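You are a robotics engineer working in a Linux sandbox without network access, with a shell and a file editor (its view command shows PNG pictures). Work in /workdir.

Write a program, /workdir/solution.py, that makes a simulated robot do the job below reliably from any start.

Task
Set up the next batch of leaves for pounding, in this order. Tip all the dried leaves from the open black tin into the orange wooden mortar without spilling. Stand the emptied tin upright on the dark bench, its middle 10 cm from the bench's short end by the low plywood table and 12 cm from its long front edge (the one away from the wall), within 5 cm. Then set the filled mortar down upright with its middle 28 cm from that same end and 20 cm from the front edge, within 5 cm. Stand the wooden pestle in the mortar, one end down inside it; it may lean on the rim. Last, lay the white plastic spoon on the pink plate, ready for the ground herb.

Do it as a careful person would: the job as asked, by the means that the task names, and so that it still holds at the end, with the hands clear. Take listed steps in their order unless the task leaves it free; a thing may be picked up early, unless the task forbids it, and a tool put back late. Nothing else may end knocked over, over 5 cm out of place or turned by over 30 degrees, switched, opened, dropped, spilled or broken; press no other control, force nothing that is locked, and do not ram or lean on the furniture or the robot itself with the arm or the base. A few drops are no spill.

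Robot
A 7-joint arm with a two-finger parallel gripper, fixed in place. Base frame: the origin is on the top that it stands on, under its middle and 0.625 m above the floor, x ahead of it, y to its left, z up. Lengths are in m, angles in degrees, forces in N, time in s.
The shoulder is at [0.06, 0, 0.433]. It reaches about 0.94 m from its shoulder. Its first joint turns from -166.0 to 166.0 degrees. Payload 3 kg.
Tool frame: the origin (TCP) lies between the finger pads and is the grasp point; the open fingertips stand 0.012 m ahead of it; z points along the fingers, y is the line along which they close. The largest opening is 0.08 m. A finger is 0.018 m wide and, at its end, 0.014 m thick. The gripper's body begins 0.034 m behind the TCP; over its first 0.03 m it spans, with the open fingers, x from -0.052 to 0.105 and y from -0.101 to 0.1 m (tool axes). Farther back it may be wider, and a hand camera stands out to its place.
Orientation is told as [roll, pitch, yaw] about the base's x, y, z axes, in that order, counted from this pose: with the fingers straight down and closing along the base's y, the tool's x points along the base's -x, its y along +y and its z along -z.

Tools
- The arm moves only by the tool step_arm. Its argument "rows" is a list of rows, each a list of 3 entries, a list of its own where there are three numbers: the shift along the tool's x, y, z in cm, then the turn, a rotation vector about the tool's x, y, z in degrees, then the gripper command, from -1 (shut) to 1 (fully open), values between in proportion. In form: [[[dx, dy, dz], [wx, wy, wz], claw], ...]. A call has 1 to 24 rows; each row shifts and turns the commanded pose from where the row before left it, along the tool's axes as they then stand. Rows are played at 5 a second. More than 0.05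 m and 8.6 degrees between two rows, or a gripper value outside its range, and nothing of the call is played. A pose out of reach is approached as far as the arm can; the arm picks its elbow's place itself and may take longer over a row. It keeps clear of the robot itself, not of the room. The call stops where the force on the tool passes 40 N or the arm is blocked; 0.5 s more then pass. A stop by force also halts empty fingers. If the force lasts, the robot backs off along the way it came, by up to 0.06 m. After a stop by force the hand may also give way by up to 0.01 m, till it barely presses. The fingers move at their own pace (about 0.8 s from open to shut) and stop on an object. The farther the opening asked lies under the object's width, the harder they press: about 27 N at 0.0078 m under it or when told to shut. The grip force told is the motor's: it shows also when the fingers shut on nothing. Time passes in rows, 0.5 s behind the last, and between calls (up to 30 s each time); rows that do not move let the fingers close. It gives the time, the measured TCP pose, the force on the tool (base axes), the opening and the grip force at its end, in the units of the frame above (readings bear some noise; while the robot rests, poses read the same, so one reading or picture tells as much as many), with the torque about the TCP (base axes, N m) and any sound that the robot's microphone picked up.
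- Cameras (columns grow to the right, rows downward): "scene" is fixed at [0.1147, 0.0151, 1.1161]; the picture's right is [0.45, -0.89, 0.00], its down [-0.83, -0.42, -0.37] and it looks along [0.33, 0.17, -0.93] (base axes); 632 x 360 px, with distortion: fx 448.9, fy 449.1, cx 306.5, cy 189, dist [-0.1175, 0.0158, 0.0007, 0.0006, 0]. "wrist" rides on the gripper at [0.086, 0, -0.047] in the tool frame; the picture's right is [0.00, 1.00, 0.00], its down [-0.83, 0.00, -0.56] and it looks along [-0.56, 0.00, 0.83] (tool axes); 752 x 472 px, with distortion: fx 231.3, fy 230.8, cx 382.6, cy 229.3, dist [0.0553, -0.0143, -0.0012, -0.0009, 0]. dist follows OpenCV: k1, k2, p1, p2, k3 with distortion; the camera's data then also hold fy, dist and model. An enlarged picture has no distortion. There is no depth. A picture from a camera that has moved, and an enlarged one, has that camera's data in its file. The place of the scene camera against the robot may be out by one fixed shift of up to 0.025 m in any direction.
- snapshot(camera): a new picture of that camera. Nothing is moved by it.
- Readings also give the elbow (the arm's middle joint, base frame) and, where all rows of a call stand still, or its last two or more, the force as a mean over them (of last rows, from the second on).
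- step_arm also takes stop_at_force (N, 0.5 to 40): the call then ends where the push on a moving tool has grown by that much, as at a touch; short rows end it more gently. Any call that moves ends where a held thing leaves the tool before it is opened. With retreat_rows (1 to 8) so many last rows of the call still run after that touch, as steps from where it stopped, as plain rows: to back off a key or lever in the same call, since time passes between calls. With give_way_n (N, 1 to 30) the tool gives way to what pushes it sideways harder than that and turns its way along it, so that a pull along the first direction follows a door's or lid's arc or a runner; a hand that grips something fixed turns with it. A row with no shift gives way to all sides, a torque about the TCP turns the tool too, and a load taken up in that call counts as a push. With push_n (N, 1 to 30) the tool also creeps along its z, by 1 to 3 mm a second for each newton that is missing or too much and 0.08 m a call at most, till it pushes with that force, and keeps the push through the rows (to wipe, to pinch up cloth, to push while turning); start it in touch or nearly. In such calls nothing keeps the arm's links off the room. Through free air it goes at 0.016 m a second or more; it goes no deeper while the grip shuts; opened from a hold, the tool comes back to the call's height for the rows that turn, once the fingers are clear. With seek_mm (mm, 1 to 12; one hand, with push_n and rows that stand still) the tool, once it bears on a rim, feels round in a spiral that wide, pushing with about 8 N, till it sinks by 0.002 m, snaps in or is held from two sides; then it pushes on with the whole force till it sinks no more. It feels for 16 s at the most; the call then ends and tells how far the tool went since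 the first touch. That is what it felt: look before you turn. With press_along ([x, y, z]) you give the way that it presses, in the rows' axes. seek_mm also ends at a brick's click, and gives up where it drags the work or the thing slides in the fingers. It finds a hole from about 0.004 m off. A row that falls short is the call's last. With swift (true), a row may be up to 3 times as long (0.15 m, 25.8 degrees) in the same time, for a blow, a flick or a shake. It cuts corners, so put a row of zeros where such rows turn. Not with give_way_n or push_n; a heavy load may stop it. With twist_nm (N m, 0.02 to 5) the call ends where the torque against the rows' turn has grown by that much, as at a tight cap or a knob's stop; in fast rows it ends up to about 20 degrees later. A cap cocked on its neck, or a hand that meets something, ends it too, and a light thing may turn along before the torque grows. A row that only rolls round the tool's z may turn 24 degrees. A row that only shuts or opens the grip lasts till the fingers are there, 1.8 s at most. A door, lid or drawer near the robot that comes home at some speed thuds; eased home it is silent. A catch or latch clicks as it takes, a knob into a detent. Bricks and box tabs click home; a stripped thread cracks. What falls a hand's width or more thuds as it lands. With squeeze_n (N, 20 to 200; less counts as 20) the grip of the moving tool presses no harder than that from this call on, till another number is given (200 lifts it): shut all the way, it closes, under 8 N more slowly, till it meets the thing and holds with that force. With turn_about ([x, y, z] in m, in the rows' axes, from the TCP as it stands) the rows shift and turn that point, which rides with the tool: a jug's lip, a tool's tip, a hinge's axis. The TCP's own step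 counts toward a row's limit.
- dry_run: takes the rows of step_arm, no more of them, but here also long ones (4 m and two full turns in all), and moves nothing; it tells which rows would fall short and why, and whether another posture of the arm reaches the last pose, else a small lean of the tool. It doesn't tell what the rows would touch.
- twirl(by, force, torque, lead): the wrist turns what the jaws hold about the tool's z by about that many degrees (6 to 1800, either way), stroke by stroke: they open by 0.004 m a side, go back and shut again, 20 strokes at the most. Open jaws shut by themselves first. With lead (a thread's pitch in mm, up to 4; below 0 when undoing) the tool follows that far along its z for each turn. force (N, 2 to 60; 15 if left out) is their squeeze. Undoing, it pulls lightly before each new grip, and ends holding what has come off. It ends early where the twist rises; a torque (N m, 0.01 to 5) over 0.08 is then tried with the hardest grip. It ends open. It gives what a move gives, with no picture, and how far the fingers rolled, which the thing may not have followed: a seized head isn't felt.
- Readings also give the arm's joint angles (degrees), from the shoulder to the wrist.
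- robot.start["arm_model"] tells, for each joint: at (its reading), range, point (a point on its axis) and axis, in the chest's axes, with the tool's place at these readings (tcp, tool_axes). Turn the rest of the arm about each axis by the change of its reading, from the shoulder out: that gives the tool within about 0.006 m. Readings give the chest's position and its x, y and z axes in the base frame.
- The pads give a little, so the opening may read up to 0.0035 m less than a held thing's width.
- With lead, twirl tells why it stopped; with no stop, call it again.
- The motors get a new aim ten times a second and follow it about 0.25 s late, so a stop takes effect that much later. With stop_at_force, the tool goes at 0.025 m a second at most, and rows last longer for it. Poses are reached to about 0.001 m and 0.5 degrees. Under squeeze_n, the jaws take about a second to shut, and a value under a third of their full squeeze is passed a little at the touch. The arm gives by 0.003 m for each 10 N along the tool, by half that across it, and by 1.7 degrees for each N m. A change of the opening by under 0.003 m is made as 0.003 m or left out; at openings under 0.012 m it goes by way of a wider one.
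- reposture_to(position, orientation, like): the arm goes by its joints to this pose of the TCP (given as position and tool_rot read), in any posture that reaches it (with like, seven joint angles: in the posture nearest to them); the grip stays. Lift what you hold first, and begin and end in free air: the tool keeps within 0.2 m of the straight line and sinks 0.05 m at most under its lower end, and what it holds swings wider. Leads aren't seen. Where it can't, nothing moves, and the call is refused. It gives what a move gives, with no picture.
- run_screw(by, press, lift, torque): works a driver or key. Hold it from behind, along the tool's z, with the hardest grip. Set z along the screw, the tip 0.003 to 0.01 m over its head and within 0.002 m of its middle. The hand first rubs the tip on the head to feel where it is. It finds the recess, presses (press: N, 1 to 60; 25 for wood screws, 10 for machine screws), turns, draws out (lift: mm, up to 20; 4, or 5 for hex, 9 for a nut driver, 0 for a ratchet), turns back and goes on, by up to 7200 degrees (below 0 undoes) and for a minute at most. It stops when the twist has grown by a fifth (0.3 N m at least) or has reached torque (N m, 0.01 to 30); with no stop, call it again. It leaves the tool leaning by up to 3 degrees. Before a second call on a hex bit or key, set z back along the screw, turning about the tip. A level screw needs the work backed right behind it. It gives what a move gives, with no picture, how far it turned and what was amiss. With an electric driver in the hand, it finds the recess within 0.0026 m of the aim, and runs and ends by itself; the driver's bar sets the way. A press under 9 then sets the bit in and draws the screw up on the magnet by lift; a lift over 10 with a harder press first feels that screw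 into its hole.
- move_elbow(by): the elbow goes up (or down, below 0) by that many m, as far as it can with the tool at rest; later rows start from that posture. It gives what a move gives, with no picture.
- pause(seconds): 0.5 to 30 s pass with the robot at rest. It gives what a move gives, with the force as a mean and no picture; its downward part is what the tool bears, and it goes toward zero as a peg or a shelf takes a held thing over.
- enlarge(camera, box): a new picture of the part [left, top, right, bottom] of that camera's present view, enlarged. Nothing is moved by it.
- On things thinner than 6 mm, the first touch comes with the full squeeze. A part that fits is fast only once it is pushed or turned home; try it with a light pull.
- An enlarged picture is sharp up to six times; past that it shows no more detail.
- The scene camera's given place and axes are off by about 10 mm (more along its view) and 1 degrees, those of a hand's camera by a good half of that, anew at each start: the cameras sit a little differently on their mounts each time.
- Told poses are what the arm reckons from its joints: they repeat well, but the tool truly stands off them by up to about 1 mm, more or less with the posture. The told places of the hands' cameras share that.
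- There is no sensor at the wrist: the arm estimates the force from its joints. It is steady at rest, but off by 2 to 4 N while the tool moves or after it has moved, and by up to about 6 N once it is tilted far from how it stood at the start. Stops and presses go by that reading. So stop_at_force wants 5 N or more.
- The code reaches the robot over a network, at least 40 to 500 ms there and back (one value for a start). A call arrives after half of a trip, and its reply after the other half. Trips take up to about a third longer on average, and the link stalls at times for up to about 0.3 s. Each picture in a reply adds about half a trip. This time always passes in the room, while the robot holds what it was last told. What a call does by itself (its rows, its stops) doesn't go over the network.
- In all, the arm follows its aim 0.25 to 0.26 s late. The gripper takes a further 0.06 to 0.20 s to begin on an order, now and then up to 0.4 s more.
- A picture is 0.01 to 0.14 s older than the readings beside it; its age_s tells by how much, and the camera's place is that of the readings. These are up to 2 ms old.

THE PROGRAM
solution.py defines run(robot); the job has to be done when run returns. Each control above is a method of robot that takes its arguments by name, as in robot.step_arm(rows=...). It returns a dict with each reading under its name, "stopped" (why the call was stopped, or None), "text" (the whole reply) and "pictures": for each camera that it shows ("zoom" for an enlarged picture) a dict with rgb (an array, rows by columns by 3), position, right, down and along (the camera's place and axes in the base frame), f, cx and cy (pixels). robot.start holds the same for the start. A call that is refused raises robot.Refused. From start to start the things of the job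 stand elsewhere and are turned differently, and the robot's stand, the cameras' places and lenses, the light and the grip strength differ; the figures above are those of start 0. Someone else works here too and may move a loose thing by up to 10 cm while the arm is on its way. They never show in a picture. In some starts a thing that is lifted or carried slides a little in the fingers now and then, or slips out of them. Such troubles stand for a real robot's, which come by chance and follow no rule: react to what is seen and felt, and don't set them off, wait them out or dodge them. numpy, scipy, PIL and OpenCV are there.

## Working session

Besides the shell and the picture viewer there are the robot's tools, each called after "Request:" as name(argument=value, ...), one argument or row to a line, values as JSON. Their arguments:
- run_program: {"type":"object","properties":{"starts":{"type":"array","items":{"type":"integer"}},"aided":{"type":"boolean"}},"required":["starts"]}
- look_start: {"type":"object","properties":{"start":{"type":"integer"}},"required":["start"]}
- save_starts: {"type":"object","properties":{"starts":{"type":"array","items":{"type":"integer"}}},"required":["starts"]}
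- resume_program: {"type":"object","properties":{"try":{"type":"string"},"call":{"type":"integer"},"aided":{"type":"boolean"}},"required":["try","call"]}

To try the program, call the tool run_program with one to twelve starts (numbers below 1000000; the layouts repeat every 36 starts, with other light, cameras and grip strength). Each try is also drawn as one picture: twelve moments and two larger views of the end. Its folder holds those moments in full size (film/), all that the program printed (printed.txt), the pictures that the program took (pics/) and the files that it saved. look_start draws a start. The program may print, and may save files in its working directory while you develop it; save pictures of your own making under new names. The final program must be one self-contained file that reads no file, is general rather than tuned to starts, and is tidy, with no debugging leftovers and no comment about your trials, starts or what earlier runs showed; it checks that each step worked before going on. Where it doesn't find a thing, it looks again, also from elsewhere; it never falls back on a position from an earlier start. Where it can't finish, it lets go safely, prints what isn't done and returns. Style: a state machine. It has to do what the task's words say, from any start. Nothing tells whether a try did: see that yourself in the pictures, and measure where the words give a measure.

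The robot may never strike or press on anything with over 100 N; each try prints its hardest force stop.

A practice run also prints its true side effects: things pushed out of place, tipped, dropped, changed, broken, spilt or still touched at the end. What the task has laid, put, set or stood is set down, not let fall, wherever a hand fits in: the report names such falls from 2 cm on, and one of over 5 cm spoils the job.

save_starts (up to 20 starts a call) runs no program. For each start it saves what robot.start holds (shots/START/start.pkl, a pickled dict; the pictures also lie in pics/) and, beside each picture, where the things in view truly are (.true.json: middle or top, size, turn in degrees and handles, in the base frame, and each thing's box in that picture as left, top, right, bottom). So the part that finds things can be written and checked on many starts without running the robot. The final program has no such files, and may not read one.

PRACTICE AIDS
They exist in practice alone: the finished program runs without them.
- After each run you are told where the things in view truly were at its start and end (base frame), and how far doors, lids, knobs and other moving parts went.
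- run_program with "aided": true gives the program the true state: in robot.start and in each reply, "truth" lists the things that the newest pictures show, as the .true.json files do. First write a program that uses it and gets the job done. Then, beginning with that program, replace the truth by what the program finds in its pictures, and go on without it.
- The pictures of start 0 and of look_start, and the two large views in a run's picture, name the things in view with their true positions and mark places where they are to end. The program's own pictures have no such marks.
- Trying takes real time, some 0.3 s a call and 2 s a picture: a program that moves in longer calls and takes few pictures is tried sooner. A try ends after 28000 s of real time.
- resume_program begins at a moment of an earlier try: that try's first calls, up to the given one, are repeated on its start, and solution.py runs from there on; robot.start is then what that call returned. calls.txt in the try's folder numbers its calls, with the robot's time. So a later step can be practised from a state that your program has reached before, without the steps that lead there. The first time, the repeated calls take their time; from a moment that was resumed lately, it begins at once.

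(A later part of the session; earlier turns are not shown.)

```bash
        self.name, self.hold, self.view, self.height = name, hold, view, height
        self.grip = hold.carried
        self.troubles = 0


class Job:
    """The state machine. Each state is a method that returns the next state, or None at the end."""

    def __init__(self, robot):
        self.robot = robot
        self.room = Room()
        self.arm = Arm(robot)
        self.pilot = Pilot(self.arm, Kinematics(robot.start), self.room)
        self.scout = Scout(robot, self.arm, self.pilot, self.room)
        self.load = None
        self.spots, self.plate_places, self.doubted = {}, [], {}
        self.step, self.done, self.troubles = None, set(), Counter()
        self.spoon_put_aside = False
        self.interrupted = None

    def run(self):
        state = self.choose_step
        while state is not None:
            try:
                state = state()
            except (Trouble, self.robot.Refused) as trouble:
                print(f"{state.__name__}: {trouble}")
                state = self.after_trouble(state)
        missing = [words for step, words in STEPS.items() if step not in self.done]
        print("Not done: " + "; ".join(missing) if missing else "The job is done.")

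    def after_trouble(self, state):
        self.troubles[self.step] += 1
        self.pilot.variety = min(0.2 * (self.troubles[self.step] - 1), 0.6)
        if state == self.give_up:
            return None
        if self.troubles[self.step] > MOST_TROUBLES:
            return self.give_up
        if state != self.recover:
            self.interrupted = state
        return self.recover

    # ------------------------------------------------ states: order and recovery

    def choose_step(self):
        if self.room.bench is None:
            return self.survey
        self.step = next((step for step in STEPS if step not in self.done), None)
        return {"leaves": self.take_tin, "tin": self.take_tin, "mortar": self.take_mortar,
                "pestle": self.take_pestle, "spoon": self.take_spoon, None: self.review}[self.step]

    def survey(self):
        self.scout.survey()
        return self.choose_step

    def review(self):
        """See that what was set down earlier still holds."""
        self.check_tin()
        self.check_pestle()
        return None

    def recover(self):
        """With a thing still in the hand, try once more, then put it back. With none, get clear and look again."""
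        if self.load is not None:
            self.arm.set_gap(0)
            if self.holding():
                self.load.troubles += 1
                resumable = self.interrupted in (self.pour, self.stand_tin, self.set_mortar, self.stand_pestle, self.lay_spoon)
                return self.interrupted if resumable and self.load.troubles < 3 else self.put_back
            self.room.places[self.load.name] = upright([*self.load_pose()[:2, 3], self.load.hold.place[2, 3]])
            self.load = None
        elif self.arm.claw == -1:
            self.arm.set_gap(min(self.arm.gap + 0.03, 0.08))
        self.pilot.back_off()
        return self.check_pestle if self.interrupted == self.stand_pestle else self.choose_step

    def put_back(self):
        place = self.load.hold.place
        self.set_down(self.carry([(place @ upright(ORIGIN, yaw), abs(yaw) / 60) for yaw in (0, -15, 15)]))
        return self.choose_step

    def give_up(self):
        """Let go of what is held where it has something under it, and get clear."""
        if self.load is not None and self.holding():
            try:
                self.put_back()
            except (Trouble, self.robot.Refused):
                floor = raised(self.arm.pose, self.room.bench[2, 3] - self.arm.pose[2, 3])
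                self.arm.follow([floor], stride=0.004, stop_at_force=8)
        self.arm.set_gap(0.08)
        self.pilot.back_off()
        return None

    # ------------------------------------------------ states: the tin

    def take_tin(self):
        mortar = self.scout.locate("mortar")
        if not self.find_spots("tin", "mortar"):
            return self.put_spoon_aside
        holds = tin_holds(self.scout.locate("tin"))
        if self.step == "tin":
            self.pick_up("tin", holds, OVER_THINGS, self.routes_to("tin", self.spot_places("tin"), OVER_THINGS))
            return self.stand_tin
        self.pick_up("tin", holds, OVER_THINGS, lambda start, grip: pour_routes(start, grip, mortar))
        return self.pour

    def pour(self):
        toward = self.bring_to_mortar(pour_routes).choice

        def tilt(angles, twist):
            self.arm.go([pouring(self.room.places["mortar"], toward, each) @ self.load.grip for each in angles], twist=twist)

        tilt(range(55, 96, 5), 5)
        self.watch_load()
        tilt(range(95, 151, 5), 2.2)
        if self.troubles["leaves"]:
            tilt([138, 150] * 3, 6)
        self.robot.pause(seconds=1.0)
        tilt(range(145, -1, -5), 7)
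        self.watch_load()
        return self.stand_tin

    def stand_tin(self):
        self.set_down(self.carry(self.spot_places("tin")))
        return self.check_tin

    def check_tin(self):
        self.done -= {"leaves", "tin"}
        tin = self.scout.locate("tin")
        if len(leafy_points(self.scout.view, tin[:3, 3], 0.05)) > 4:
            raise Trouble("there are leaves in the tin")
        self.done.add("leaves")
        self.check_goal("tin")
        return self.choose_step

    # ------------------------------------------------ states: the mortar

    def take_mortar(self):
        mortar = self.scout.locate("mortar")
        if len(leafy_points(self.scout.view, placed(mortar, 0.04 * UP), 0.04)) < 200:
            raise Trouble("the leaves are not in the mortar")
        if not self.find_spots("mortar"):
            return self.put_spoon_aside
        way = np.array(between(mortar, upright(self.spots["mortar"]), 12))
        gaps = self.room.without("mortar", "pestle").from_things(placed(way, BODIES["mortar"][:, :3]))
        height = 0.055 if gaps.min() > 0.04 else OVER_THINGS
        self.pick_up("mortar", mortar_holds(mortar), height, self.routes_to("mortar", self.spot_places("mortar"), height))
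        return self.set_mortar

    def set_mortar(self):
        self.set_down(self.carry(self.spot_places("mortar")))
        return self.check_mortar

    def check_mortar(self):
        self.scout.locate("mortar")
        self.check_goal("mortar")
        return self.choose_step

    # ------------------------------------------------ states: the pestle

    def pestle_routes(self, start, grip, mortar):
        return pestle_routes(start, grip, mortar, self.room.places["spoon"])

    def take_pestle(self):
        holds = pestle_holds(self.scout.locate("pestle"))
        self.pick_up("pestle", holds, 0.17, lambda start, grip: self.pestle_routes(start, grip, self.room.places["mortar"]))
        return self.stand_pestle

    def stand_pestle(self):
        route = self.bring_to_mortar(self.pestle_routes)
        toward, floor = route.choice, placed(self.room.places["mortar"], MORTAR_FLOOR * UP)
        self.arm.go(route.legs["upend"])
        self.watch_load()
        down = pestle_on(floor, toward, 0) @ self.load.grip
        if self.arm.touch_down(down, HANDLING["pestle"].touch, OVER_THINGS - MORTAR_FLOOR) > 0.05:
            self.arm.go([raised(down, OVER_THINGS)])
            raise Trouble("the pestle did not go into the mortar")
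        self.check_hold()
        foot = placed(self.load_pose(), -PESTLE_HALF * AHEAD)
        leaning = turned(raised(self.arm.pose, 0.002), heading(toward + 90), PESTLE_LEAN, foot)
        self.arm.follow([leaning], stride=0.005, twist=2, stop_at_force=6)
        self.let_go(pestle_on(floor, toward, PESTLE_LEAN + 5), 0.08, 0.07)
        return self.check_pestle

    def check_pestle(self):
        self.done.discard("pestle")
        pestle = standing_pestle_view = None
        mortar = self.scout.locate("mortar")
        pestle = standing_pestle(self.scout.view, mortar)
        if pestle is not None:
            self.room.places["pestle"] = pestle
            self.done.add("pestle")
        self.check_goal("mortar")
        if pestle is None:
            raise Trouble("the pestle is not in the mortar")
        return self.choose_step

    # ------------------------------------------------ states: the spoon

    def find_plate(self):
        plate = self.scout.locate("plate")
        self.plate_places = plate_places(plate, leafy_points(self.scout.view, placed(plate, 0.01 * UP), PLATE_FLAT))

    def pick_up_spoon(self, places):
        holds = spoon_holds(self.scout.locate("spoon"))
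        grasps = np.array([hold.place @ hold.grip for hold in holds])
        gaps = np.min([self.room.hand_gap(frame(height * UP) @ grasps) for height in np.arange(0, 0.25, 0.04)], 0)
        self.pick_up("spoon", roomiest(holds, gaps, 10), OVER_PESTLE, self.routes_to("spoon", places, 0.2))

    def put_spoon_aside(self):
        self.spoon_put_aside = True
        places = spare_places(self.room)
        self.pick_up_spoon(places)
        self.set_down(self.carry(places))
        return self.choose_step

    def take_spoon(self):
        self.find_plate()
        self.pick_up_spoon(self.plate_places)
        return self.lay_spoon

    def lay_spoon(self):
        route = self.carry(self.plate_places)
        if self.has_moved("plate"):
            self.find_plate()
            raise Trouble("the plate is not where it was")
        self.set_down(route)
        return self.check_spoon

    def check_spoon(self):
        plate = self.scout.locate("plate")
        spoon = self.scout.search([LAID_SPOON], [self.scout.view], plate)
        if spoon is None or distance(spoon, plate) > 0.055:
            raise Trouble("the spoon is not on the plate")
        self.done.add("spoon")
        return self.choose_step

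    # ------------------------------------------------ what the states share

    def find_spots(self, *names):
        """Choose the spots for the named things. False if the spoon should first be put out of their way."""
        self.scout.glance("spoon")
        self.spots, roomy = choose_spots(self.room, names)
        return roomy or self.spoon_put_aside or "spoon" in self.done

    def spot_places(self, name):
        return [(upright(self.spots[name], yaw), 0.0) for yaw in range(0, 360, 20 if name == "tin" else 30)]

    def check_goal(self, name):
        self.done.discard(name)
        if distance(self.room.places[name], self.room.bench @ frame(GOALS[name])) > GOAL_TOLERANCE:
            raise Trouble(f"the {name} is not at its place")
        self.done.add(name)

    def has_moved(self, name):
        """Whether a new view fails to show the thing at its place, unless that doubt was checked and unfounded."""
        place = self.room.places[name]
        if name in self.doubted and distance(self.doubted[name], place) < 0.004 or self.scout.still_there(name):
            return False
        self.doubted[name] = place
        return True

    def routes_to(self, name, places, height):
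        """A function that gives the routes to the best of these places, from a start and with a grip."""
        def routes(start, grip):
            gaps = self.room.without(name).hand_gap(np.array([place @ grip for place, _ in places]).reshape(-1, 4, 4))
            return carry_routes(start, grip, roomiest(places, gaps, 18), height, HANDLING[name].standoff)
        return routes

    def pick_up(self, name, holds, height, onward):
        """Take a thing by the hold that suits its onward routes best, watching it on the way there."""
        handling, arm = HANDLING[name], self.arm
        routes = []
        for hold in holds:
            grasp, lifted = hold.place @ hold.grip, raised(hold.place @ hold.carried, height)
            legs = {"approach": [raised(backed(grasp, handling.standoff), each) for each in handling.heights],
                    "enter": [grasp], "lift": between(grasp, lifted, 3)}
            routes += [Route({**legs, **later.legs}, hold.handicap + later.handicap, hold) for later in onward(lifted, hold.carried)]
        route = self.pilot.begin(routes, self.room.without(name))
        self.room.places[name], grasp = route.choice.place, route.legs["enter"][0]
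        arm.set_gap(handling.opening)
        for pose in route.legs["approach"]:
            arm.go([pose])
            if self.has_moved(name):
                raise Trouble(f"the {name} is not where it was")
        if name == "spoon":
            if arm.touch_down(grasp, handling.touch, 0.012) > 0.008:
                raise Trouble("the fingers met something beside the spoon")
            arm.go([raised(arm.pose, 0.001)])
        else:
            arm.go([grasp], stride=0.005, stop_at_force=12)
        arm.set_gap(0)
        if not handling.widths[0] < arm.gap < handling.widths[1]:
            raise Trouble(f"the fingers did not close on the {name}")
        self.load = Load(name, route.choice, self.scout.look() if name == "tin" else None, height)
        del self.room.places[name]
        arm.go(route.legs["lift"], stride=0.018)
        self.check_hold()

    def holding(self):
        return self.arm.gap > HANDLING[self.load.name].widths[0] / 2

    def check_hold(self):
        if not self.holding():
            raise Trouble(f"the {self.load.name} has left the fingers")

    def load_pose(self):
        return self.arm.pose @ np.linalg.inv(self.load.grip)

    def watch_load(self):
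        """See that the load is still held, and how it has slid in the fingers."""
        self.check_hold()
        load = self.load
        if load.name == "tin":
            load.grip = follow_tin(self.scout.look(), self.arm.pose, load.grip, load.view, load.hold.place)
        elif load.name == "pestle":
            load.grip = follow_pestle(self.scout.look(), self.arm.pose, load.hold.grip)

    def bring_to_mortar(self, routes):
        """Carry the load to where the mortar shows, until it shows where it is expected; the route from there."""
        last = self.room.places["mortar"]
        aims = [last] + [shifted(last, 0.09 * heading(way)) for way in (45, 135, 225, 315)]
        for _ in range(8):
            if not aims:
                break
            aim = aims.pop(0)
            route = self.pilot.onward(routes(self.arm.pose, self.load.grip, aim), self.room)
            self.arm.go(route.legs["carry"], twist=6)
            self.watch_load()
            view = self.scout.view.past(placed_balls(self.load_pose(), BODIES[self.load.name]))
            seen = self.scout.search(LOOKS["mortar"], [view], last)
            if seen is not None:
                if distance(seen, aim) < 0.009:
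                    self.room.places["mortar"] = aim
                    return route
                self.room.places["mortar"] = seen
                aims.insert(0, seen)
        raise Trouble("the mortar does not show")

    def carry(self, places):
        """Carry the load to over the best of the places; the route from there."""
        load = self.load
        route = self.pilot.onward(self.routes_to(load.name, places, load.height)(self.arm.pose, load.grip), self.room)
        self.arm.go(route.legs["carry"], stride=0.025)
        self.watch_load()
        return route

    def set_down(self, route):
        handling = HANDLING[self.load.name]
        if self.arm.touch_down(route.choice @ self.load.grip, handling.touch, 0.03) > 0.025:
            raise Trouble(f"there is something under the {self.load.name}")
        self.check_hold()
        self.let_go(route.choice, min(self.arm.gap + 0.026, 0.08), handling.standoff)

    def let_go(self, place, opening, standoff):
        self.arm.set_gap(opening)
        self.room.places[self.load.name], self.load = place, None
        clear = backed(self.arm.pose, standoff)
        self.arm.go([clear, raised(clear, 0.11)], stride=0.02)


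def run(robot):
    Job(robot).run()
E
sed -i '/pestle = standing_pestle_view = None/d' src/70_job.py
cat > dev/spy.py <<'E'


# ---- dev only
import pickle,os,time,sys,inspect
class Spy:
    def __init__(s,r):
        s.r=r; s.start=r.start; s.Refused=r.Refused; s.log=[]; s.last=r.start; s.truth={}; s.n=0; s.rel={}; s.job=None; s.see(r.start)
    def see(s,o):
        for t in o.get('truth',[]):
            n=t['name']; old=s.truth.get(n); s.truth[n]=t
            if old and n in ('dried leaf tin','wooden mortar','wooden pestle','plastic spoon','pink plate'):
                l=o if 'position' in o else s.last
                d=np.array(t['centre'])-old['centre']
                R=Rotation.from_euler('xyz',l['tool_rot'],degrees=True).as_matrix()@np.diag([-1.,1,-1]); rel=(t['centre']-np.array(l['position']))@R
                if np.linalg.norm(d)>.0025 and np.linalg.norm(rel-s.rel.get(n,9))>.0025: print('   !! #%d'%(s.n),n,old['centre'],'->',t['centre'],'yaw',t['yaw'],'tilt',t['tilt'],'rel',rel.round(3),'was',np.round(s.rel.get(n,9),3))
                s.rel[n]=rel
    def __getattr__(s,name):
        def call(**kw):
            s.n+=1; fs=[]; f=sys._getframe(1)
            while f is not None and f.f_code.co_name!='run': fs.append(f.f_code.co_name); f=f.f_back
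            tag='.'.join(x for x in fs[::-1] if x not in('look','go','follow','w','guesses','pick_up_spoon','begin','travel','look_down'))
            try: o=getattr(s.r,name)(**kw)
            except s.Refused as e: print('   #%d %s REFUSED %s'%(s.n,name,e)); raise
            s.see(o)
            if 'position' in o:
                s.last=o
                extra=[l for l in o['text'].split('\n') if l.split(':')[0] not in ('clock','position','tool_rot','wrist_force','torque','finger_gap','grasp_force','joint angles','elbow','chest position','chest axes',"joints allow a turn about the tool's z of")]
                print('   #%d %s %s%s t%.0f p%s F%s gap %.4f/%.0f q%s %s'%(s.n,tag,name[:4],len(kw.get('rows',[])) or '',o['clock'],o['position'],o['wrist_force'],o['finger_gap'],o['grasp_force'],[round(x) for x in o['joint angles']],' | '.join(extra)[:150]))
            for c,p in o.get('pictures',{}).items():
                p=dict(p); p['rgb']=cv2.imencode('.png',p['rgb'])[1]; j=s.job; print('   #%d pic %s'%(s.n,tag))
                s.log.append(dict(n=s.n,tag=tag,cam=kw.get('camera'),kind=c,pic=p,last={k:v for k,v in s.last.items() if k not in('pictures','truth','text')},truth=o.get('truth'),mount=j.scout.mount,bench=j.room.bench,places=dict(j.room.places),load=j.load and (j.load.name,j.load.grip)))
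            return o
        return call
    def save(s): pickle.dump(s.log,open('log.pkl','wb'))
def _show(p): return None if p is None else '(%.4f %.4f %.3f y%.0f)'%(*p[:3,3],bearing(p[:3,0]))
def _trace(owner,name,say):
    g=owner if isinstance(owner,dict) else None; f=g[name] if g else getattr(owner,name)
    def w(*a,**k):
        r=f(*a,**k); t=say(a,r)
        if t: print('  >',name,t)
        return r
    g.__setitem__(name,w) if g else setattr(owner,name,w)
_ON={id(v):k for k,v in list(globals().items()) if isinstance(v,Outline)}
_trace(Outline,'search',lambda a,r:'%s %s s%.2f'%(_ON[id(a[0])],_show(r[0]),r[1]))
_trace(Outline,'settle',lambda a,r:sys._getframe(2).f_code.co_name in('still_there','<listcomp>') and '%s d%.1f a%.0f s%.2f'%(_ON[id(a[0])],1000*distance(a[2],r[0]),angle(a[2],r[0]),r[1]))
_trace(Outline,'support',lambda a,r:sys._getframe(2).f_code.co_name not in('settle',) and '%s s%.2f'%(_ON[id(a[0])],r.max()))
_trace(Pilot,'play',lambda a,r:len(a[3])>1 and 'n%d ok%d best %.2f'%(len(r[0]),(r[0]>0).sum(),r[0].max()))
_trace(Arm,'touch_down',lambda a,r:'%.1f mm'%(1000*r))
_g=globals()
for _n in ('follow_tin','follow_pestle'): _trace(_g,_n,lambda a,r:'d%s a%.0f'%((1000*(r-a[2])[:3,3]).round(1),angle(r,a[2])))
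_trace(_g,'leafy_points',lambda a,r:str(len(r)))
_trace(_g,'choose_spots',lambda a,r:str({k:v.round(3).tolist() for k,v in r[0].items()})+str(r[1]))
_trace(_g,'calibrate',lambda a,r:'%s %.4f'%((1000*r[0][:3,3]).round(1),r[1]))
class Tee:
    def __init__(s,out): s.out=out; s.f=open('dev.txt','w'); s.pub=True
    def write(s,t):
        s.f.write(t)
        if t.strip(): s.pub=not t.startswith(' ') if s.__dict__.get('fresh',True) else s.pub
        if s.pub: s.out.write(t)
        s.fresh=t.endswith('\n')
    def flush(s): pass
def run(robot):
    out=sys.stdout; sys.stdout=Tee(out); spy=Spy(robot)
    try: spy.job=Job(spy); spy.job.run()
    finally: spy.save(); sys.stdout.f.close(); sys.stdout=out
E
cat > dev/build.sh <<'E'
#!/bin/sh
# dev/build.sh [final | extra dev files]
cd /workdir
if [ "$1" = final ]; then cat src/*.py > solution.py; else cat src/*.py dev/spy.py "$@" > solution.py; fi
python -c "import ast;ast.parse(open('/workdir/solution.py').read())"; wc -l solution.py
E
chmod +x dev/build.sh; dev/build.sh; python -m pyflakes solution.py 2>&1 | head
```

```text
1452 solution.py
python3.13: No module named pyflakes
```

```bash
cd /workdir; wc -l src/*.py dev/*.py; cat dev/build.sh; cat src/00_head.py src/10_geom.py src/20_kin.py
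```

```text
    36 src/00_head.py
   105 src/10_geom.py
   154 src/20_kin.py
   155 src/30_arm.py
    94 src/40_view.py
   206 src/50_find.py
   107 src/55_scout.py
   152 src/60_moves.py
   378 src/70_job.py
    45 dev/ba.py
    33 dev/base.py
   154 dev/job0.py
    34 dev/kin.py
    18 dev/lib.py
    32 dev/mock.py
    14 dev/mont.py
    19 dev/pour_study.py
    15 dev/show.py
     7 dev/spots.py
    65 dev/spy.py
    99 dev/t1.py
    18 dev/tab.py
  1940 total
#!/bin/sh
# dev/build.sh [final | extra dev files]
cd /workdir
if [ "$1" = final ]; then cat src/*.py > solution.py; else cat src/*.py dev/spy.py "$@" > solution.py; fi
python -c "import ast;ast.parse(open('/workdir/solution.py').read())"; wc -l solution.py
"""Set up a batch of leaves for pounding.

The program calibrates the hand camera from a survey of the bench, finds each thing by its outline,
plans every move on a model of the arm, and runs the job as a state machine (class Job).
"""
from collections import Counter, namedtuple
from itertools import combinations, product

import cv2
import numpy as np
from scipy.optimize import least_squares
from scipy.spatial.transform import Rotation

# The bench's frame lies on its top, at the corner of the short end and the front edge;
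# x runs along the bench and y out of its front.
GOALS = {"tin": np.array([0.10, -0.12, 0.0]), "mortar": np.array([0.28, -0.20, 0.0])}
GOAL_TOLERANCE = 0.042

# Sizes of the things (m). A thing's frame lies under its middle; the spoon's x points to its bowl.
# The pestle's frame lies in its middle, with x from its thick end to its thin end.
TIN_HALF, TIN_CORNER, TIN_REACH, TIN_HEIGHT = 0.037, 0.012, 0.047, 0.113
MORTAR_RADIUS, MORTAR_MOUTH, MORTAR_HEIGHT, MORTAR_FLOOR = 0.061, 0.049, 0.111, 0.026
PESTLE_HALF, PESTLE_RADIUS = 0.097, 0.0165
PLATE_RADIUS, PLATE_FLAT, PLATE_HEIGHT, PLATE_FLOOR = 0.113, 0.085, 0.022, 0.005
CLOTH = 0.001

# The robot's own mount, and the wall and the boxes along it as seen from the bench's front edge.
TRUNK = np.array([0.06, 0.0, 0.0])
POLE = np.array([-0.13, 0.17, 0.0])
WALL_BEHIND_FRONT, CLUTTER_BEHIND_FRONT, CLUTTER_HEIGHT = 0.78, 0.49, 0.11


class Trouble(Exception):
    """A step did not go as it should."""


# ---------------------------------------------------------------- geometry

ORIGIN = np.zeros(3)
AHEAD, LEFT, UP = np.eye(3)
FINGERS_DOWN = np.diag([-1.0, 1.0, -1.0])


def heading(degrees):
    """The level unit vector at this angle from the base's x."""
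    return np.array([np.cos(np.radians(degrees)), np.sin(np.radians(degrees)), 0.0])


def bearing(vector):
    return np.degrees(np.arctan2(vector[1], vector[0]))


def wrap(degrees):
    return (degrees + 180) % 360 - 180


def unit(vectors):
    return vectors / np.linalg.norm(vectors, axis=-1, keepdims=True)


def frame(position=ORIGIN, axes=np.eye(3)):
    pose = np.eye(4)
    pose[:3, :3], pose[:3, 3] = axes, position
    return pose


def turn(axis, degrees):
    return Rotation.from_rotvec(np.radians(degrees) * axis).as_matrix()


def upright(position, yaw=0.0):
    return frame(position, turn(UP, yaw))


def tool_pose(position, yaw=0.0, lean=0.0):
    """Fingers down, the camera on the side away from yaw; lean swings the fingers toward yaw."""
    return frame(position, turn(UP, yaw) @ turn(LEFT, -lean) @ FINGERS_DOWN)


def shifted(pose, shift):
    return frame(pose[:3, 3] + shift, pose[:3, :3])


def raised(pose, height):
    return shifted(pose, height * UP)


def backed(pose, distance):
    return pose @ frame([0, 0, -distance])


def turned(pose, axis, degrees, about):
    """The pose turned about an axis through a point."""
    spin = turn(axis, degrees)
    return frame(about + spin @ (pose[:3, 3] - about), spin @ pose[:3, :3])


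def placed(poses, points):
    """Points that are given in a frame (or in each of several), in the base's."""
    if poses.ndim == 2:
        return np.asarray(points) @ poses[:3, :3].T + poses[:3, 3]
    return points @ poses[:, :3, :3].transpose(0, 2, 1) + poses[:, None, :3, 3]


def placed_balls(pose, balls):
    return np.c_[placed(pose, balls[:, :3]), balls[:, 3]]


def row_of_balls(first, last, count, radius):
    return [[*point, radius] for point in np.linspace(first, last, count)]


def distance(first, last):
    return np.linalg.norm(last[:3, 3] - first[:3, 3])


def angle(first, last):
    return np.degrees(np.arccos(np.clip((np.trace(first[:3, :3].T @ last[:3, :3]) - 1) / 2, -1, 1)))


def blend(first, last, share):
    spin = Rotation.from_matrix(first[:3, :3].T @ last[:3, :3]).as_rotvec()
    return frame(first[:3, 3] + share * (last[:3, 3] - first[:3, 3]),
                 first[:3, :3] @ Rotation.from_rotvec(share * spin).as_matrix())


def between(first, last, steps):
    """Poses along the straight way from first (left out) to last."""
    return [blend(first, last, k / steps) for k in range(1, steps + 1)]


def swings(first, last, steps=12):
    """The ways from one tool pose to another, turning left or right about the vertical."""
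    short = wrap(bearing(last[:3, 1]) - bearing(first[:3, 1]))
    for yaw in (short - 360, short, short + 360):
        if abs(yaw) < 265:
            unturned = frame(last[:3, 3], turn(UP, -yaw) @ last[:3, :3])
            yield [turned(pose, UP, yaw * (k + 1) / steps, pose[:3, 3])
                   for k, pose in enumerate(between(first, unturned, steps))]


# ---------------------------------------------------------------- the arm's model and the room

def finger_balls(gap):
    return np.array([ball for side in (-1, 1) for ball in row_of_balls(
        [0, side * (gap / 2 + 0.007), 0.004], [0, side * (gap / 2 + 0.03), -0.04], 6, 0.014)])


# Balls (x, y, z, radius in the tool frame) that cover the hand: body, flange, camera, the box opposite.
HAND = np.array(row_of_balls([0, -0.085, -0.05], [0, 0.085, -0.05], 9, 0.021)
                + row_of_balls([0, -0.08, -0.082], [0, 0.08, -0.082], 7, 0.027)
                + row_of_balls([0, 0, -0.145], [0, 0, -0.25], 3, 0.052)
                + [[0.045, 0.05, -0.13, 0.03], [0.091, 0, -0.055, 0.019], [0.06, 0, -0.07, 0.012]]
                + row_of_balls([-0.04, 0, -0.052], [-0.04, 0, -0.068], 2, 0.019))
FINGERS = finger_balls(0.045)[::2]
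LINK_RADII = np.array([0.07, 0.07, 0.07, 0.07, 0.08, 0.085, 0.06, 0.06])
CAMERA = np.array([0.086, 0, -0.047])

# Balls that cover the things, in their own frames.
BODIES = {
    "tin": np.array([ball for x, y in product((-0.017, 0.017), repeat=2)
                     for ball in row_of_balls([x, y, 0.015], [x, y, 0.098], 6, 0.022)]),
    "mortar": np.array([[*(0.045 * heading(way) + 0.016 * UP), 0.016] for way in range(0, 360, 30)]),
    "pestle": np.array(row_of_balls([-0.085, 0, 0], [0.085, 0, 0], 11, 0.019)),
    "spoon": np.array(row_of_balls([-0.063, 0, 0], [0.018, 0, 0], 8, 0.006)
                      + row_of_balls([0.03, 0, 0], [0.052, 0, 0], 3, 0.016)),
}


class Kinematics:
    """The arm's joints, worked out for many postures at once."""

    def __init__(self, start):
        model = start["arm_model"]
        chest = frame(start["chest position"], np.transpose(start["chest axes"]))
        self.at = np.radians(model["at"])
        self.low, self.high = np.radians(model["range"]).T
        self.points = placed(chest, model["point"])
        self.axes = unit(np.array(model["axis"]) @ chest[:3, :3].T)
        self.tool = chest @ frame(model["tcp"], np.transpose(model["tool_axes"]))

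    def forward(self, joints):
        """Tool poses, and a point on and the direction of each joint's axis."""
        link = np.tile(np.eye(4), (len(joints), 1, 1))
        step = link.copy()
        points, axes = [], []
        for k, (point, axis) in enumerate(zip(self.points, self.axes)):
            points.append(link[:, :3, :3] @ point + link[:, :3, 3])
            axes.append(link[:, :3, :3] @ axis)
            cross = np.cross(np.eye(3), axis)
            change = (joints[:, k] - self.at[k])[:, None, None]
            step[:, :3, :3] = np.eye(3) + np.sin(change) * cross + (1 - np.cos(change)) * (cross @ cross)
            step[:, :3, 3] = point - step[:, :3, :3] @ point
            link = link @ step
        return link @ self.tool, np.stack(points, 1), np.stack(axes, 1)

    def solve(self, joints, goals, rounds):
        """The postures that reach the goals with the least motion, and how far they miss."""
        for _ in range(rounds):
            tools, points, axes = self.forward(joints)
            spin = Rotation.from_matrix(goals[:, :3, :3] @ tools[:, :3, :3].transpose(0, 2, 1)).as_rotvec()
            error = np.concatenate([goals[:, :3, 3] - tools[:, :3, 3], spin], 1)
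            rates = np.concatenate([np.cross(axes, tools[:, None, :3, 3] - points), axes], 2)
            damped = rates.transpose(0, 2, 1) @ rates + 1e-4 * np.eye(6)
            step = (rates @ np.linalg.solve(damped, error[..., None]))[..., 0]
            step /= np.maximum(1.0, np.abs(step).max(1, keepdims=True) / 0.4)
            joints = np.clip(joints + step, self.low, self.high)
        return joints, np.abs(error).max(1)

    def postures(self, pose):
        """Postures for this pose, with the elbow swung to either side by degrees."""
        toward, yaw = bearing(pose[:3, 3] - TRUNK), bearing(pose[:3, 2] - pose[:3, 0])
        roll = wrap(toward - yaw + 45) - 45
        seeds = np.radians([[toward + side, -10, -side, 130, 0, 60, roll] for side in range(-90, 91, 18)])
        joints, miss = self.solve(np.clip(seeds, self.low, self.high), np.tile(pose, (len(seeds), 1, 1)), 25)
        return joints[miss < 1e-3]

    def body(self, joints):
        """The middles of the balls that cover the links (LINK_RADII), and the tool poses."""
        tools, points, axes = self.forward(joints)
        shoulder, upper, elbow, wrist = (points[:, k] for k in (1, 2, 3, 4))
        links = [(shoulder + upper) / 2, upper, elbow + 0.045 * axes[:, 3], elbow - 0.045 * axes[:, 3],
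                 0.65 * elbow + 0.35 * wrist, 0.35 * elbow + 0.65 * wrist,
                 wrist + 0.045 * axes[:, 5], wrist - 0.045 * axes[:, 5]]
        return np.stack(links, 1), tools


def outside(*excess):
    """The signed distance to a solid, given how far a point is past each of its faces."""
    excess = np.stack(np.broadcast_arrays(*excess))
    return np.sqrt(np.sum(np.maximum(excess, 0) ** 2, 0)) + np.minimum(excess.max(0), 0)


def own_axes(points, pose):
    return np.moveaxis((points - pose[:3, 3]) @ pose[:3, :3], -1, 0)


def from_post(points, foot, radius, height):
    x, y, z = np.moveaxis(points - foot, -1, 0)
    return outside(np.hypot(x, y) - radius, z - height)


def from_tin(points, tin):
    x, y, z = own_axes(points, tin)
    return outside(outside(np.abs(x) - TIN_HALF + TIN_CORNER, np.abs(y) - TIN_HALF + TIN_CORNER) - TIN_CORNER,
                   z - TIN_HEIGHT)


def from_mortar(points, mortar):
    return from_post(points, mortar[:3, 3], MORTAR_RADIUS, MORTAR_HEIGHT)


def from_pestle(points, pestle):
    """A pestle that leans is given more room than one that lies."""
    x, y, z = own_axes(points, pestle)
    return outside(np.abs(x) - PESTLE_HALF, np.hypot(y, z) - PESTLE_RADIUS) - 0.003 - 0.012 * abs(pestle[2, 0])


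class Room:
    """Where the bench and the things are known to be, and how much room they leave the arm."""
    SOLIDS = {"tin": from_tin, "mortar": from_mortar, "pestle": from_pestle}

    def __init__(self, bench=None, places=()):
        self.bench, self.places = bench, dict(places)

    def without(self, *names):
        return Room(self.bench, {name: place for name, place in self.places.items() if name not in names})

    def from_things(self, points):
        gaps = [self.SOLIDS[name](points, place) for name, place in self.places.items() if name in self.SOLIDS]
        return np.min([np.ones(points.shape[:-1]), *gaps], 0)

    def from_furniture(self, points):
        gaps = [from_post(points, POLE, 0.035, 3.0)]
        if self.bench is not None:
            x, y, z = own_axes(points, self.bench)
            clutter = outside(-x, y + CLUTTER_BEHIND_FRONT, z - CLUTTER_HEIGHT)
            if "plate" in self.places:
                clutter = np.maximum(clutter, -from_post(points, self.places["plate"][:3, 3], PLATE_RADIUS + 0.045, 3.0))
            gaps += [outside(-x, y, z), y + WALL_BEHIND_FRONT, clutter]
        return np.min(gaps, 0)

    def hand_gap(self, tools):
        hand = placed(tools, HAND[:, :3])
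        gaps = np.min([self.from_things(hand), self.from_furniture(hand), from_post(hand, TRUNK, 0.12, 0.5)], 0)
        finger_gaps = self.from_things(placed(tools, FINGERS[:, :3])) - FINGERS[:, 3]
        return np.minimum((gaps - HAND[:, 3]).min(1), finger_gaps.min(1) + 0.005)

    def clearance(self, links, tools):
        """The least gap of each posture; the hand may come three times as near as the links."""
        gaps = np.minimum(self.from_things(links), self.from_furniture(links))
        gaps[:, -2:] = np.minimum(gaps[:, -2:], from_post(links[:, -2:], TRUNK, 0.1, 0.5))
        return np.minimum((gaps - LINK_RADII).min(1), 3 * self.hand_gap(tools))
```

```bash
cd /workdir; cat src/30_arm.py src/40_view.py
```

```text
# ---------------------------------------------------------------- moving the arm

class Arm:
    """The robot's controls, in terms of tool poses."""

    def __init__(self, robot):
        self.robot = robot
        self.claw = 1.0
        self.read(robot.start)

    def read(self, reply):
        axes = Rotation.from_euler("xyz", reply["tool_rot"], degrees=True).as_matrix() @ FINGERS_DOWN
        self.pose = frame(reply["position"], axes)
        self.joints = np.radians(reply["joint angles"])
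        self.gap = reply["finger_gap"]
        self.stopped = reply["stopped"]

    def row(self, first, last):
        step = np.linalg.inv(first) @ last
        spin = Rotation.from_matrix(step[:3, :3]).as_rotvec(degrees=True)
        return [(100 * step[:3, 3]).tolist(), spin.tolist(), self.claw]

    def follow(self, path, stride=0.03, twist=7.0, **options):
        """Go through the poses, by at most stride (m) and twist (degrees) a row. False if it was stopped."""
        path = [self.pose, *path]
        times = np.cumsum([0] + [max(distance(a, b) / stride, angle(a, b) / twist, 1e-6) for a, b in zip(path, path[1:])])
        count = int(np.ceil(times[-1]))
        poses = [path[0]]
        for moment in (np.arange(count) + 0.5) * times[-1] / count:
            k = np.searchsorted(times, moment) - 1
            poses.append(blend(path[k], path[k + 1], (moment - times[k]) / (times[k + 1] - times[k])))
        rows = [self.row(a, b) for a, b in zip(poses, [*poses[1:], path[-1]])]
        for first in range(0, len(rows), 24):
            self.read(self.robot.step_arm(rows=rows[first:first + 24], **options))
            if self.stopped:
                return False
        return True

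    def go(self, path, **options):
        """Follow a path that should be free, and see that its end is reached."""
        if not self.follow(path, **options):
            raise Trouble(f"the arm was stopped: {self.stopped}")
        if distance(self.pose, path[-1]) > 0.01 or angle(self.pose, path[-1]) > 4:
            raise Trouble("the arm fell short of a pose")

    def touch_down(self, pose, force, above=0.02):
        """Go straight down to about this pose, till the force tells of a touch; how far over it that was.
        A touch that comes early is tried again."""
        self.go([raised(pose, above)], stride=0.02)
        height = np.inf
        while not self.follow([raised(pose, -0.015)], stride=0.004, stop_at_force=force):
            height, earlier = self.pose[2, 3] - pose[2, 3], height
            if height < 0.005 or height > earlier - 0.002:
                break
        return self.pose[2, 3] - pose[2, 3]

    def reposture(self, pose, joints):
        angles = Rotation.from_matrix(pose[:3, :3] @ FINGERS_DOWN).as_euler("xyz", degrees=True)
        self.read(self.robot.reposture_to(position=pose[:3, 3].tolist(), orientation=angles.tolist(),
                                          like=np.degrees(joints).tolist()))
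        if self.stopped:
            raise Trouble(f"the arm was stopped: {self.stopped}")

    def set_gap(self, gap):
        self.claw = float(np.clip(gap / 0.04 - 1, -1, 1))
        self.read(self.robot.step_arm(rows=[[[0, 0, 0], [0, 0, 0], self.claw]] * 2))


# Legs of tool poses by name, how much the route is second best, and what was chosen with it.
Route = namedtuple("Route", "legs handicap choice", defaults=(0.0, None))


class Pilot:
    """Plays routes through on the arm's model, chooses among them, and takes the arm to where they begin."""

    def __init__(self, arm, kinematics, room):
        self.arm, self.kinematics, self.room = arm, kinematics, room
        self.chance = np.random.default_rng(0)
        self.variety = 0.0

    def play(self, joints, paths, rooms):
        """Marks (1 is comfortable, under 0 is not to be driven) and efforts of paths, each from its posture."""
        kin = self.kinematics
        marks, efforts = np.ones(len(joints)), np.zeros(len(joints))
        joints = joints.copy()
        for k, room in enumerate(rooms):
            live = np.flatnonzero(marks > 0)
            if not len(live):
                break
            moved, miss = kin.solve(joints[live], paths[live, k], 3)
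            stride = np.degrees(np.abs(moved - joints[live]).max(1))
            margin = np.degrees(np.minimum(moved - kin.low, kin.high - moved).min(1))
            marks[live] = np.min([marks[live], (margin - 1) / 14, room.clearance(*kin.body(moved)) / 0.05,
                                  (40 - stride) / 15, np.where(miss < 0.004, 1.0, -1.0)], 0)
            efforts[live] += stride / 5000 + np.abs(moved[:, 2]) / (4 * len(rooms))
            joints[live] = moved
        return marks, efforts

    def choose(self, routes, room, from_here):
        """The best route and its first posture. While it tips the tin, the hand is meant to be at the mortar."""
        paths = np.array([[pose for leg in route.legs.values() for pose in leg] for route in routes])
        postures, starts, numbers = {}, [], []
        for number, path in enumerate(paths):
            key = path[0].tobytes()
            if key not in postures:
                postures[key] = [self.arm.joints] if from_here else self.kinematics.postures(path[0])
            starts += list(postures[key])
            numbers += [number] * len(postures[key])
        if starts:
            rooms = [room.without("mortar") if name == "tip" else room for name, leg in routes[0].legs.items() for _ in leg]
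            marks, efforts = self.play(np.array(starts), paths[numbers], rooms)
            handicaps = np.array([route.handicap for route in routes]) + self.variety * self.chance.random(len(routes))
            best = np.argmax(marks - efforts - handicaps[numbers] - (marks < 0.2) - 9 * (marks <= 0))
            if marks[best] > 0:
                return routes[numbers[best]], starts[best]
        raise Trouble("there is no free route for the arm")

    def onward(self, routes, room):
        """The best of the routes that go on from the arm's present posture."""
        return self.choose(routes, room, True)[0]

    def begin(self, routes, room):
        """Choose the best of the routes, in any posture, and go to its first pose."""
        route, joints = self.choose(routes, room, False)
        self.travel(next(iter(route.legs.values()))[0], joints)
        return route

    def travel(self, pose, joints):
        """Go by the joints to a pose and posture, as high over the things as it takes."""
        arm, kin = self.arm, self.kinematics
        for rise, drop in sorted(product((0, 0.08, 0.16, 0.24), repeat=2), key=sum):
            ends = np.array([raised(arm.pose, rise), raised(pose, drop)])
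            (first, last), miss = kin.solve(np.array([arm.joints, joints]), ends, 12)
            gaps = self.room.clearance(*kin.body(np.linspace(first, last, 25)))
            if miss.max() < 0.002 and gaps.min() > 0.04:
                break
        else:
            raise Trouble("there is no free way for the arm")
        if rise:
            arm.go(ends[:1])
        pieces = 1 + int(np.degrees(np.abs(last - first)[:6].max()) / 60)
        for posture in np.linspace(first, last, pieces + 1)[1:]:
            arm.reposture(kin.forward(posture[None])[0][0], posture)
        arm.go([pose])

    def back_off(self):
        """Draw the hand back along the fingers and up, as far as there is a free route."""
        pose = self.arm.pose
        routes = [Route({"back": [backed(pose, back)], "rise": between(backed(pose, back), raised(backed(pose, back), rise), 3)},
                        2 * (0.06 - back) + (0.14 - rise))
                  for back, rise in product((0.06, 0.03, 0.0), (0.14, 0.08, 0.03, 0.0))]
        route = self.onward(routes, Room())
        self.arm.go(route.legs["back"] + route.legs["rise"], stride=0.02)


# ---------------------------------------------------------------- the hand camera

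class View:
    """A picture of the hand camera. The mount corrects its told place; blinds are balls that hide what is behind."""

    def __init__(self, picture, mount, blinds):
        axes = Rotation.from_matrix(np.transpose([picture["right"], picture["down"], picture["along"]]))
        self.told = frame(picture["position"], axes.as_matrix())
        self.pose = self.told @ mount
        self.picture, self.mount, self.blinds = picture, mount, blinds
        self.rgb = cv2.GaussianBlur(picture["rgb"].astype(np.float32), (0, 0), 0.6)

    def past(self, balls):
        """The same view, with what lies behind these balls hidden too."""
        return View(self.picture, self.mount, np.vstack([self.blinds, balls]))

    def project(self, points):
        """Columns and rows of the points; far outside the picture where they can't be seen."""
        lens = self.picture
        k1, k2, p1, p2, k3 = lens["dist"]
        sight = points - self.pose[:3, 3]
        x, y, z = np.moveaxis(sight @ self.pose[:3, :3], -1, 0)
        x, y = x / np.maximum(z, 1e-6), y / np.maximum(z, 1e-6)
        r2 = x * x + y * y
        bulge = 1 + r2 * (k1 + r2 * (k2 + r2 * k3))
        columns = lens["cx"] + lens["f"] * (x * bulge + 2 * p1 * x * y + p2 * (r2 + 2 * x * x))
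        rows = lens["cy"] + lens["fy"] * (y * bulge + 2 * p2 * x * y + p1 * (r2 + 2 * y * y))
        middles = self.blinds[:, :3] - self.pose[:3, 3]
        grazing = np.sqrt(np.maximum(np.sum(middles ** 2, 1) - self.blinds[:, 3] ** 2, 0))
        depths = np.linalg.norm(sight, axis=-1, keepdims=True)
        hidden = ((sight @ middles.T > grazing * depths) & (depths > grazing)).any(-1)
        return np.where((r2 < 3) & ~hidden, [columns, rows], -9).astype(np.float32)

    def colours(self, points):
        """The colours at a table of points, NaN where they can't be seen."""
        return cv2.remap(self.rgb, *self.project(points), cv2.INTER_LINEAR, borderValue=(np.nan,) * 3)


def level_grid(corner, size, step):
    """Points of a level square: rows run along y, columns along x."""
    x, y = np.meshgrid(np.arange(0, size, step), np.arange(0, size, step))
    return corner + np.stack([x, y, 0 * x], -1)


def landmarks(view):
    """Rays (camera's axes) and descriptors of features, taken from the picture as if it looked straight down."""
    corner, step = np.array([-1.5, -1.5, -1.0]), 1 / 300
    grey = view.colours(view.pose[:3, 3] + level_grid(corner, 3, step)).mean(-1)
    seen = cv2.erode(np.isfinite(grey).astype(np.uint8), np.ones((15, 15)))
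    grey = np.sqrt(255 * np.nan_to_num(grey, nan=80)).astype(np.uint8)
    points, descriptors = cv2.SIFT_create(contrastThreshold=0.012, enable_precise_upscale=True).detectAndCompute(grey, seen)
    rays = corner + step * np.array([[*point.pt, 0] for point in points])
    return unit(rays) @ view.pose[:3, :3], descriptors


def calibrate(views):
    """The camera's true mount, and the height at which most features lie, from those that views share."""
    marks = [landmarks(view) for view in views]
    pairs, rays = [], []
    for a, b in combinations(range(len(views)), 2):
        for best, second in cv2.BFMatcher().knnMatch(marks[a][1], marks[b][1], k=2):
            if best.distance < 0.75 * second.distance:
                pairs.append((a, b))
                rays.append((marks[a][0][best.queryIdx], marks[b][0][best.trainIdx]))
    if len(views) < 4 or len(pairs) < 150:
        raise Trouble("the views share too few features to calibrate the camera")
    told, rays = np.array([view.told for view in views])[np.array(pairs)], np.array(rays)

    def mount(values):
        return frame(values[:3], Rotation.from_rotvec(values[3:]).as_matrix())

    def sights(values):
        poses = told @ mount(values)
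        first, second = np.einsum("nkij,nkj->kni", poses[..., :3, :3], rays)
        return poses[:, 0, :3, 3], poses[:, 1, :3, 3] - poses[:, 0, :3, 3], first, second

    def misses(values):
        _, base, first, second = sights(values)
        normals = np.cross(base, first), np.cross(base, second)
        return np.sum(normals[0] * second, 1) / np.sqrt(np.sum(normals[0] ** 2 + normals[1] ** 2, 1))

    values = np.zeros(6)
    for spread in (0.02, 0.008, 0.004, 0.002, 0.001):
        kept = np.abs(misses(values)) < 4 * spread
        values = least_squares(lambda trial: np.r_[misses(trial)[kept], 0.05 * trial], values,
                               loss="cauchy", f_scale=spread, x_scale=0.01).x
    origins, base, first, second = (part[kept] for part in sights(values))
    across = np.cross(first, second)
    heights = origins[:, 2] + first[:, 2] * np.sum(np.cross(base, second) * across, 1) / np.sum(across ** 2, 1)
    near = np.abs(heights[:, None] - heights) < 0.004
    level = near[np.argmax(near.sum(1))]
    return mount(values), np.median(heights[level])
```

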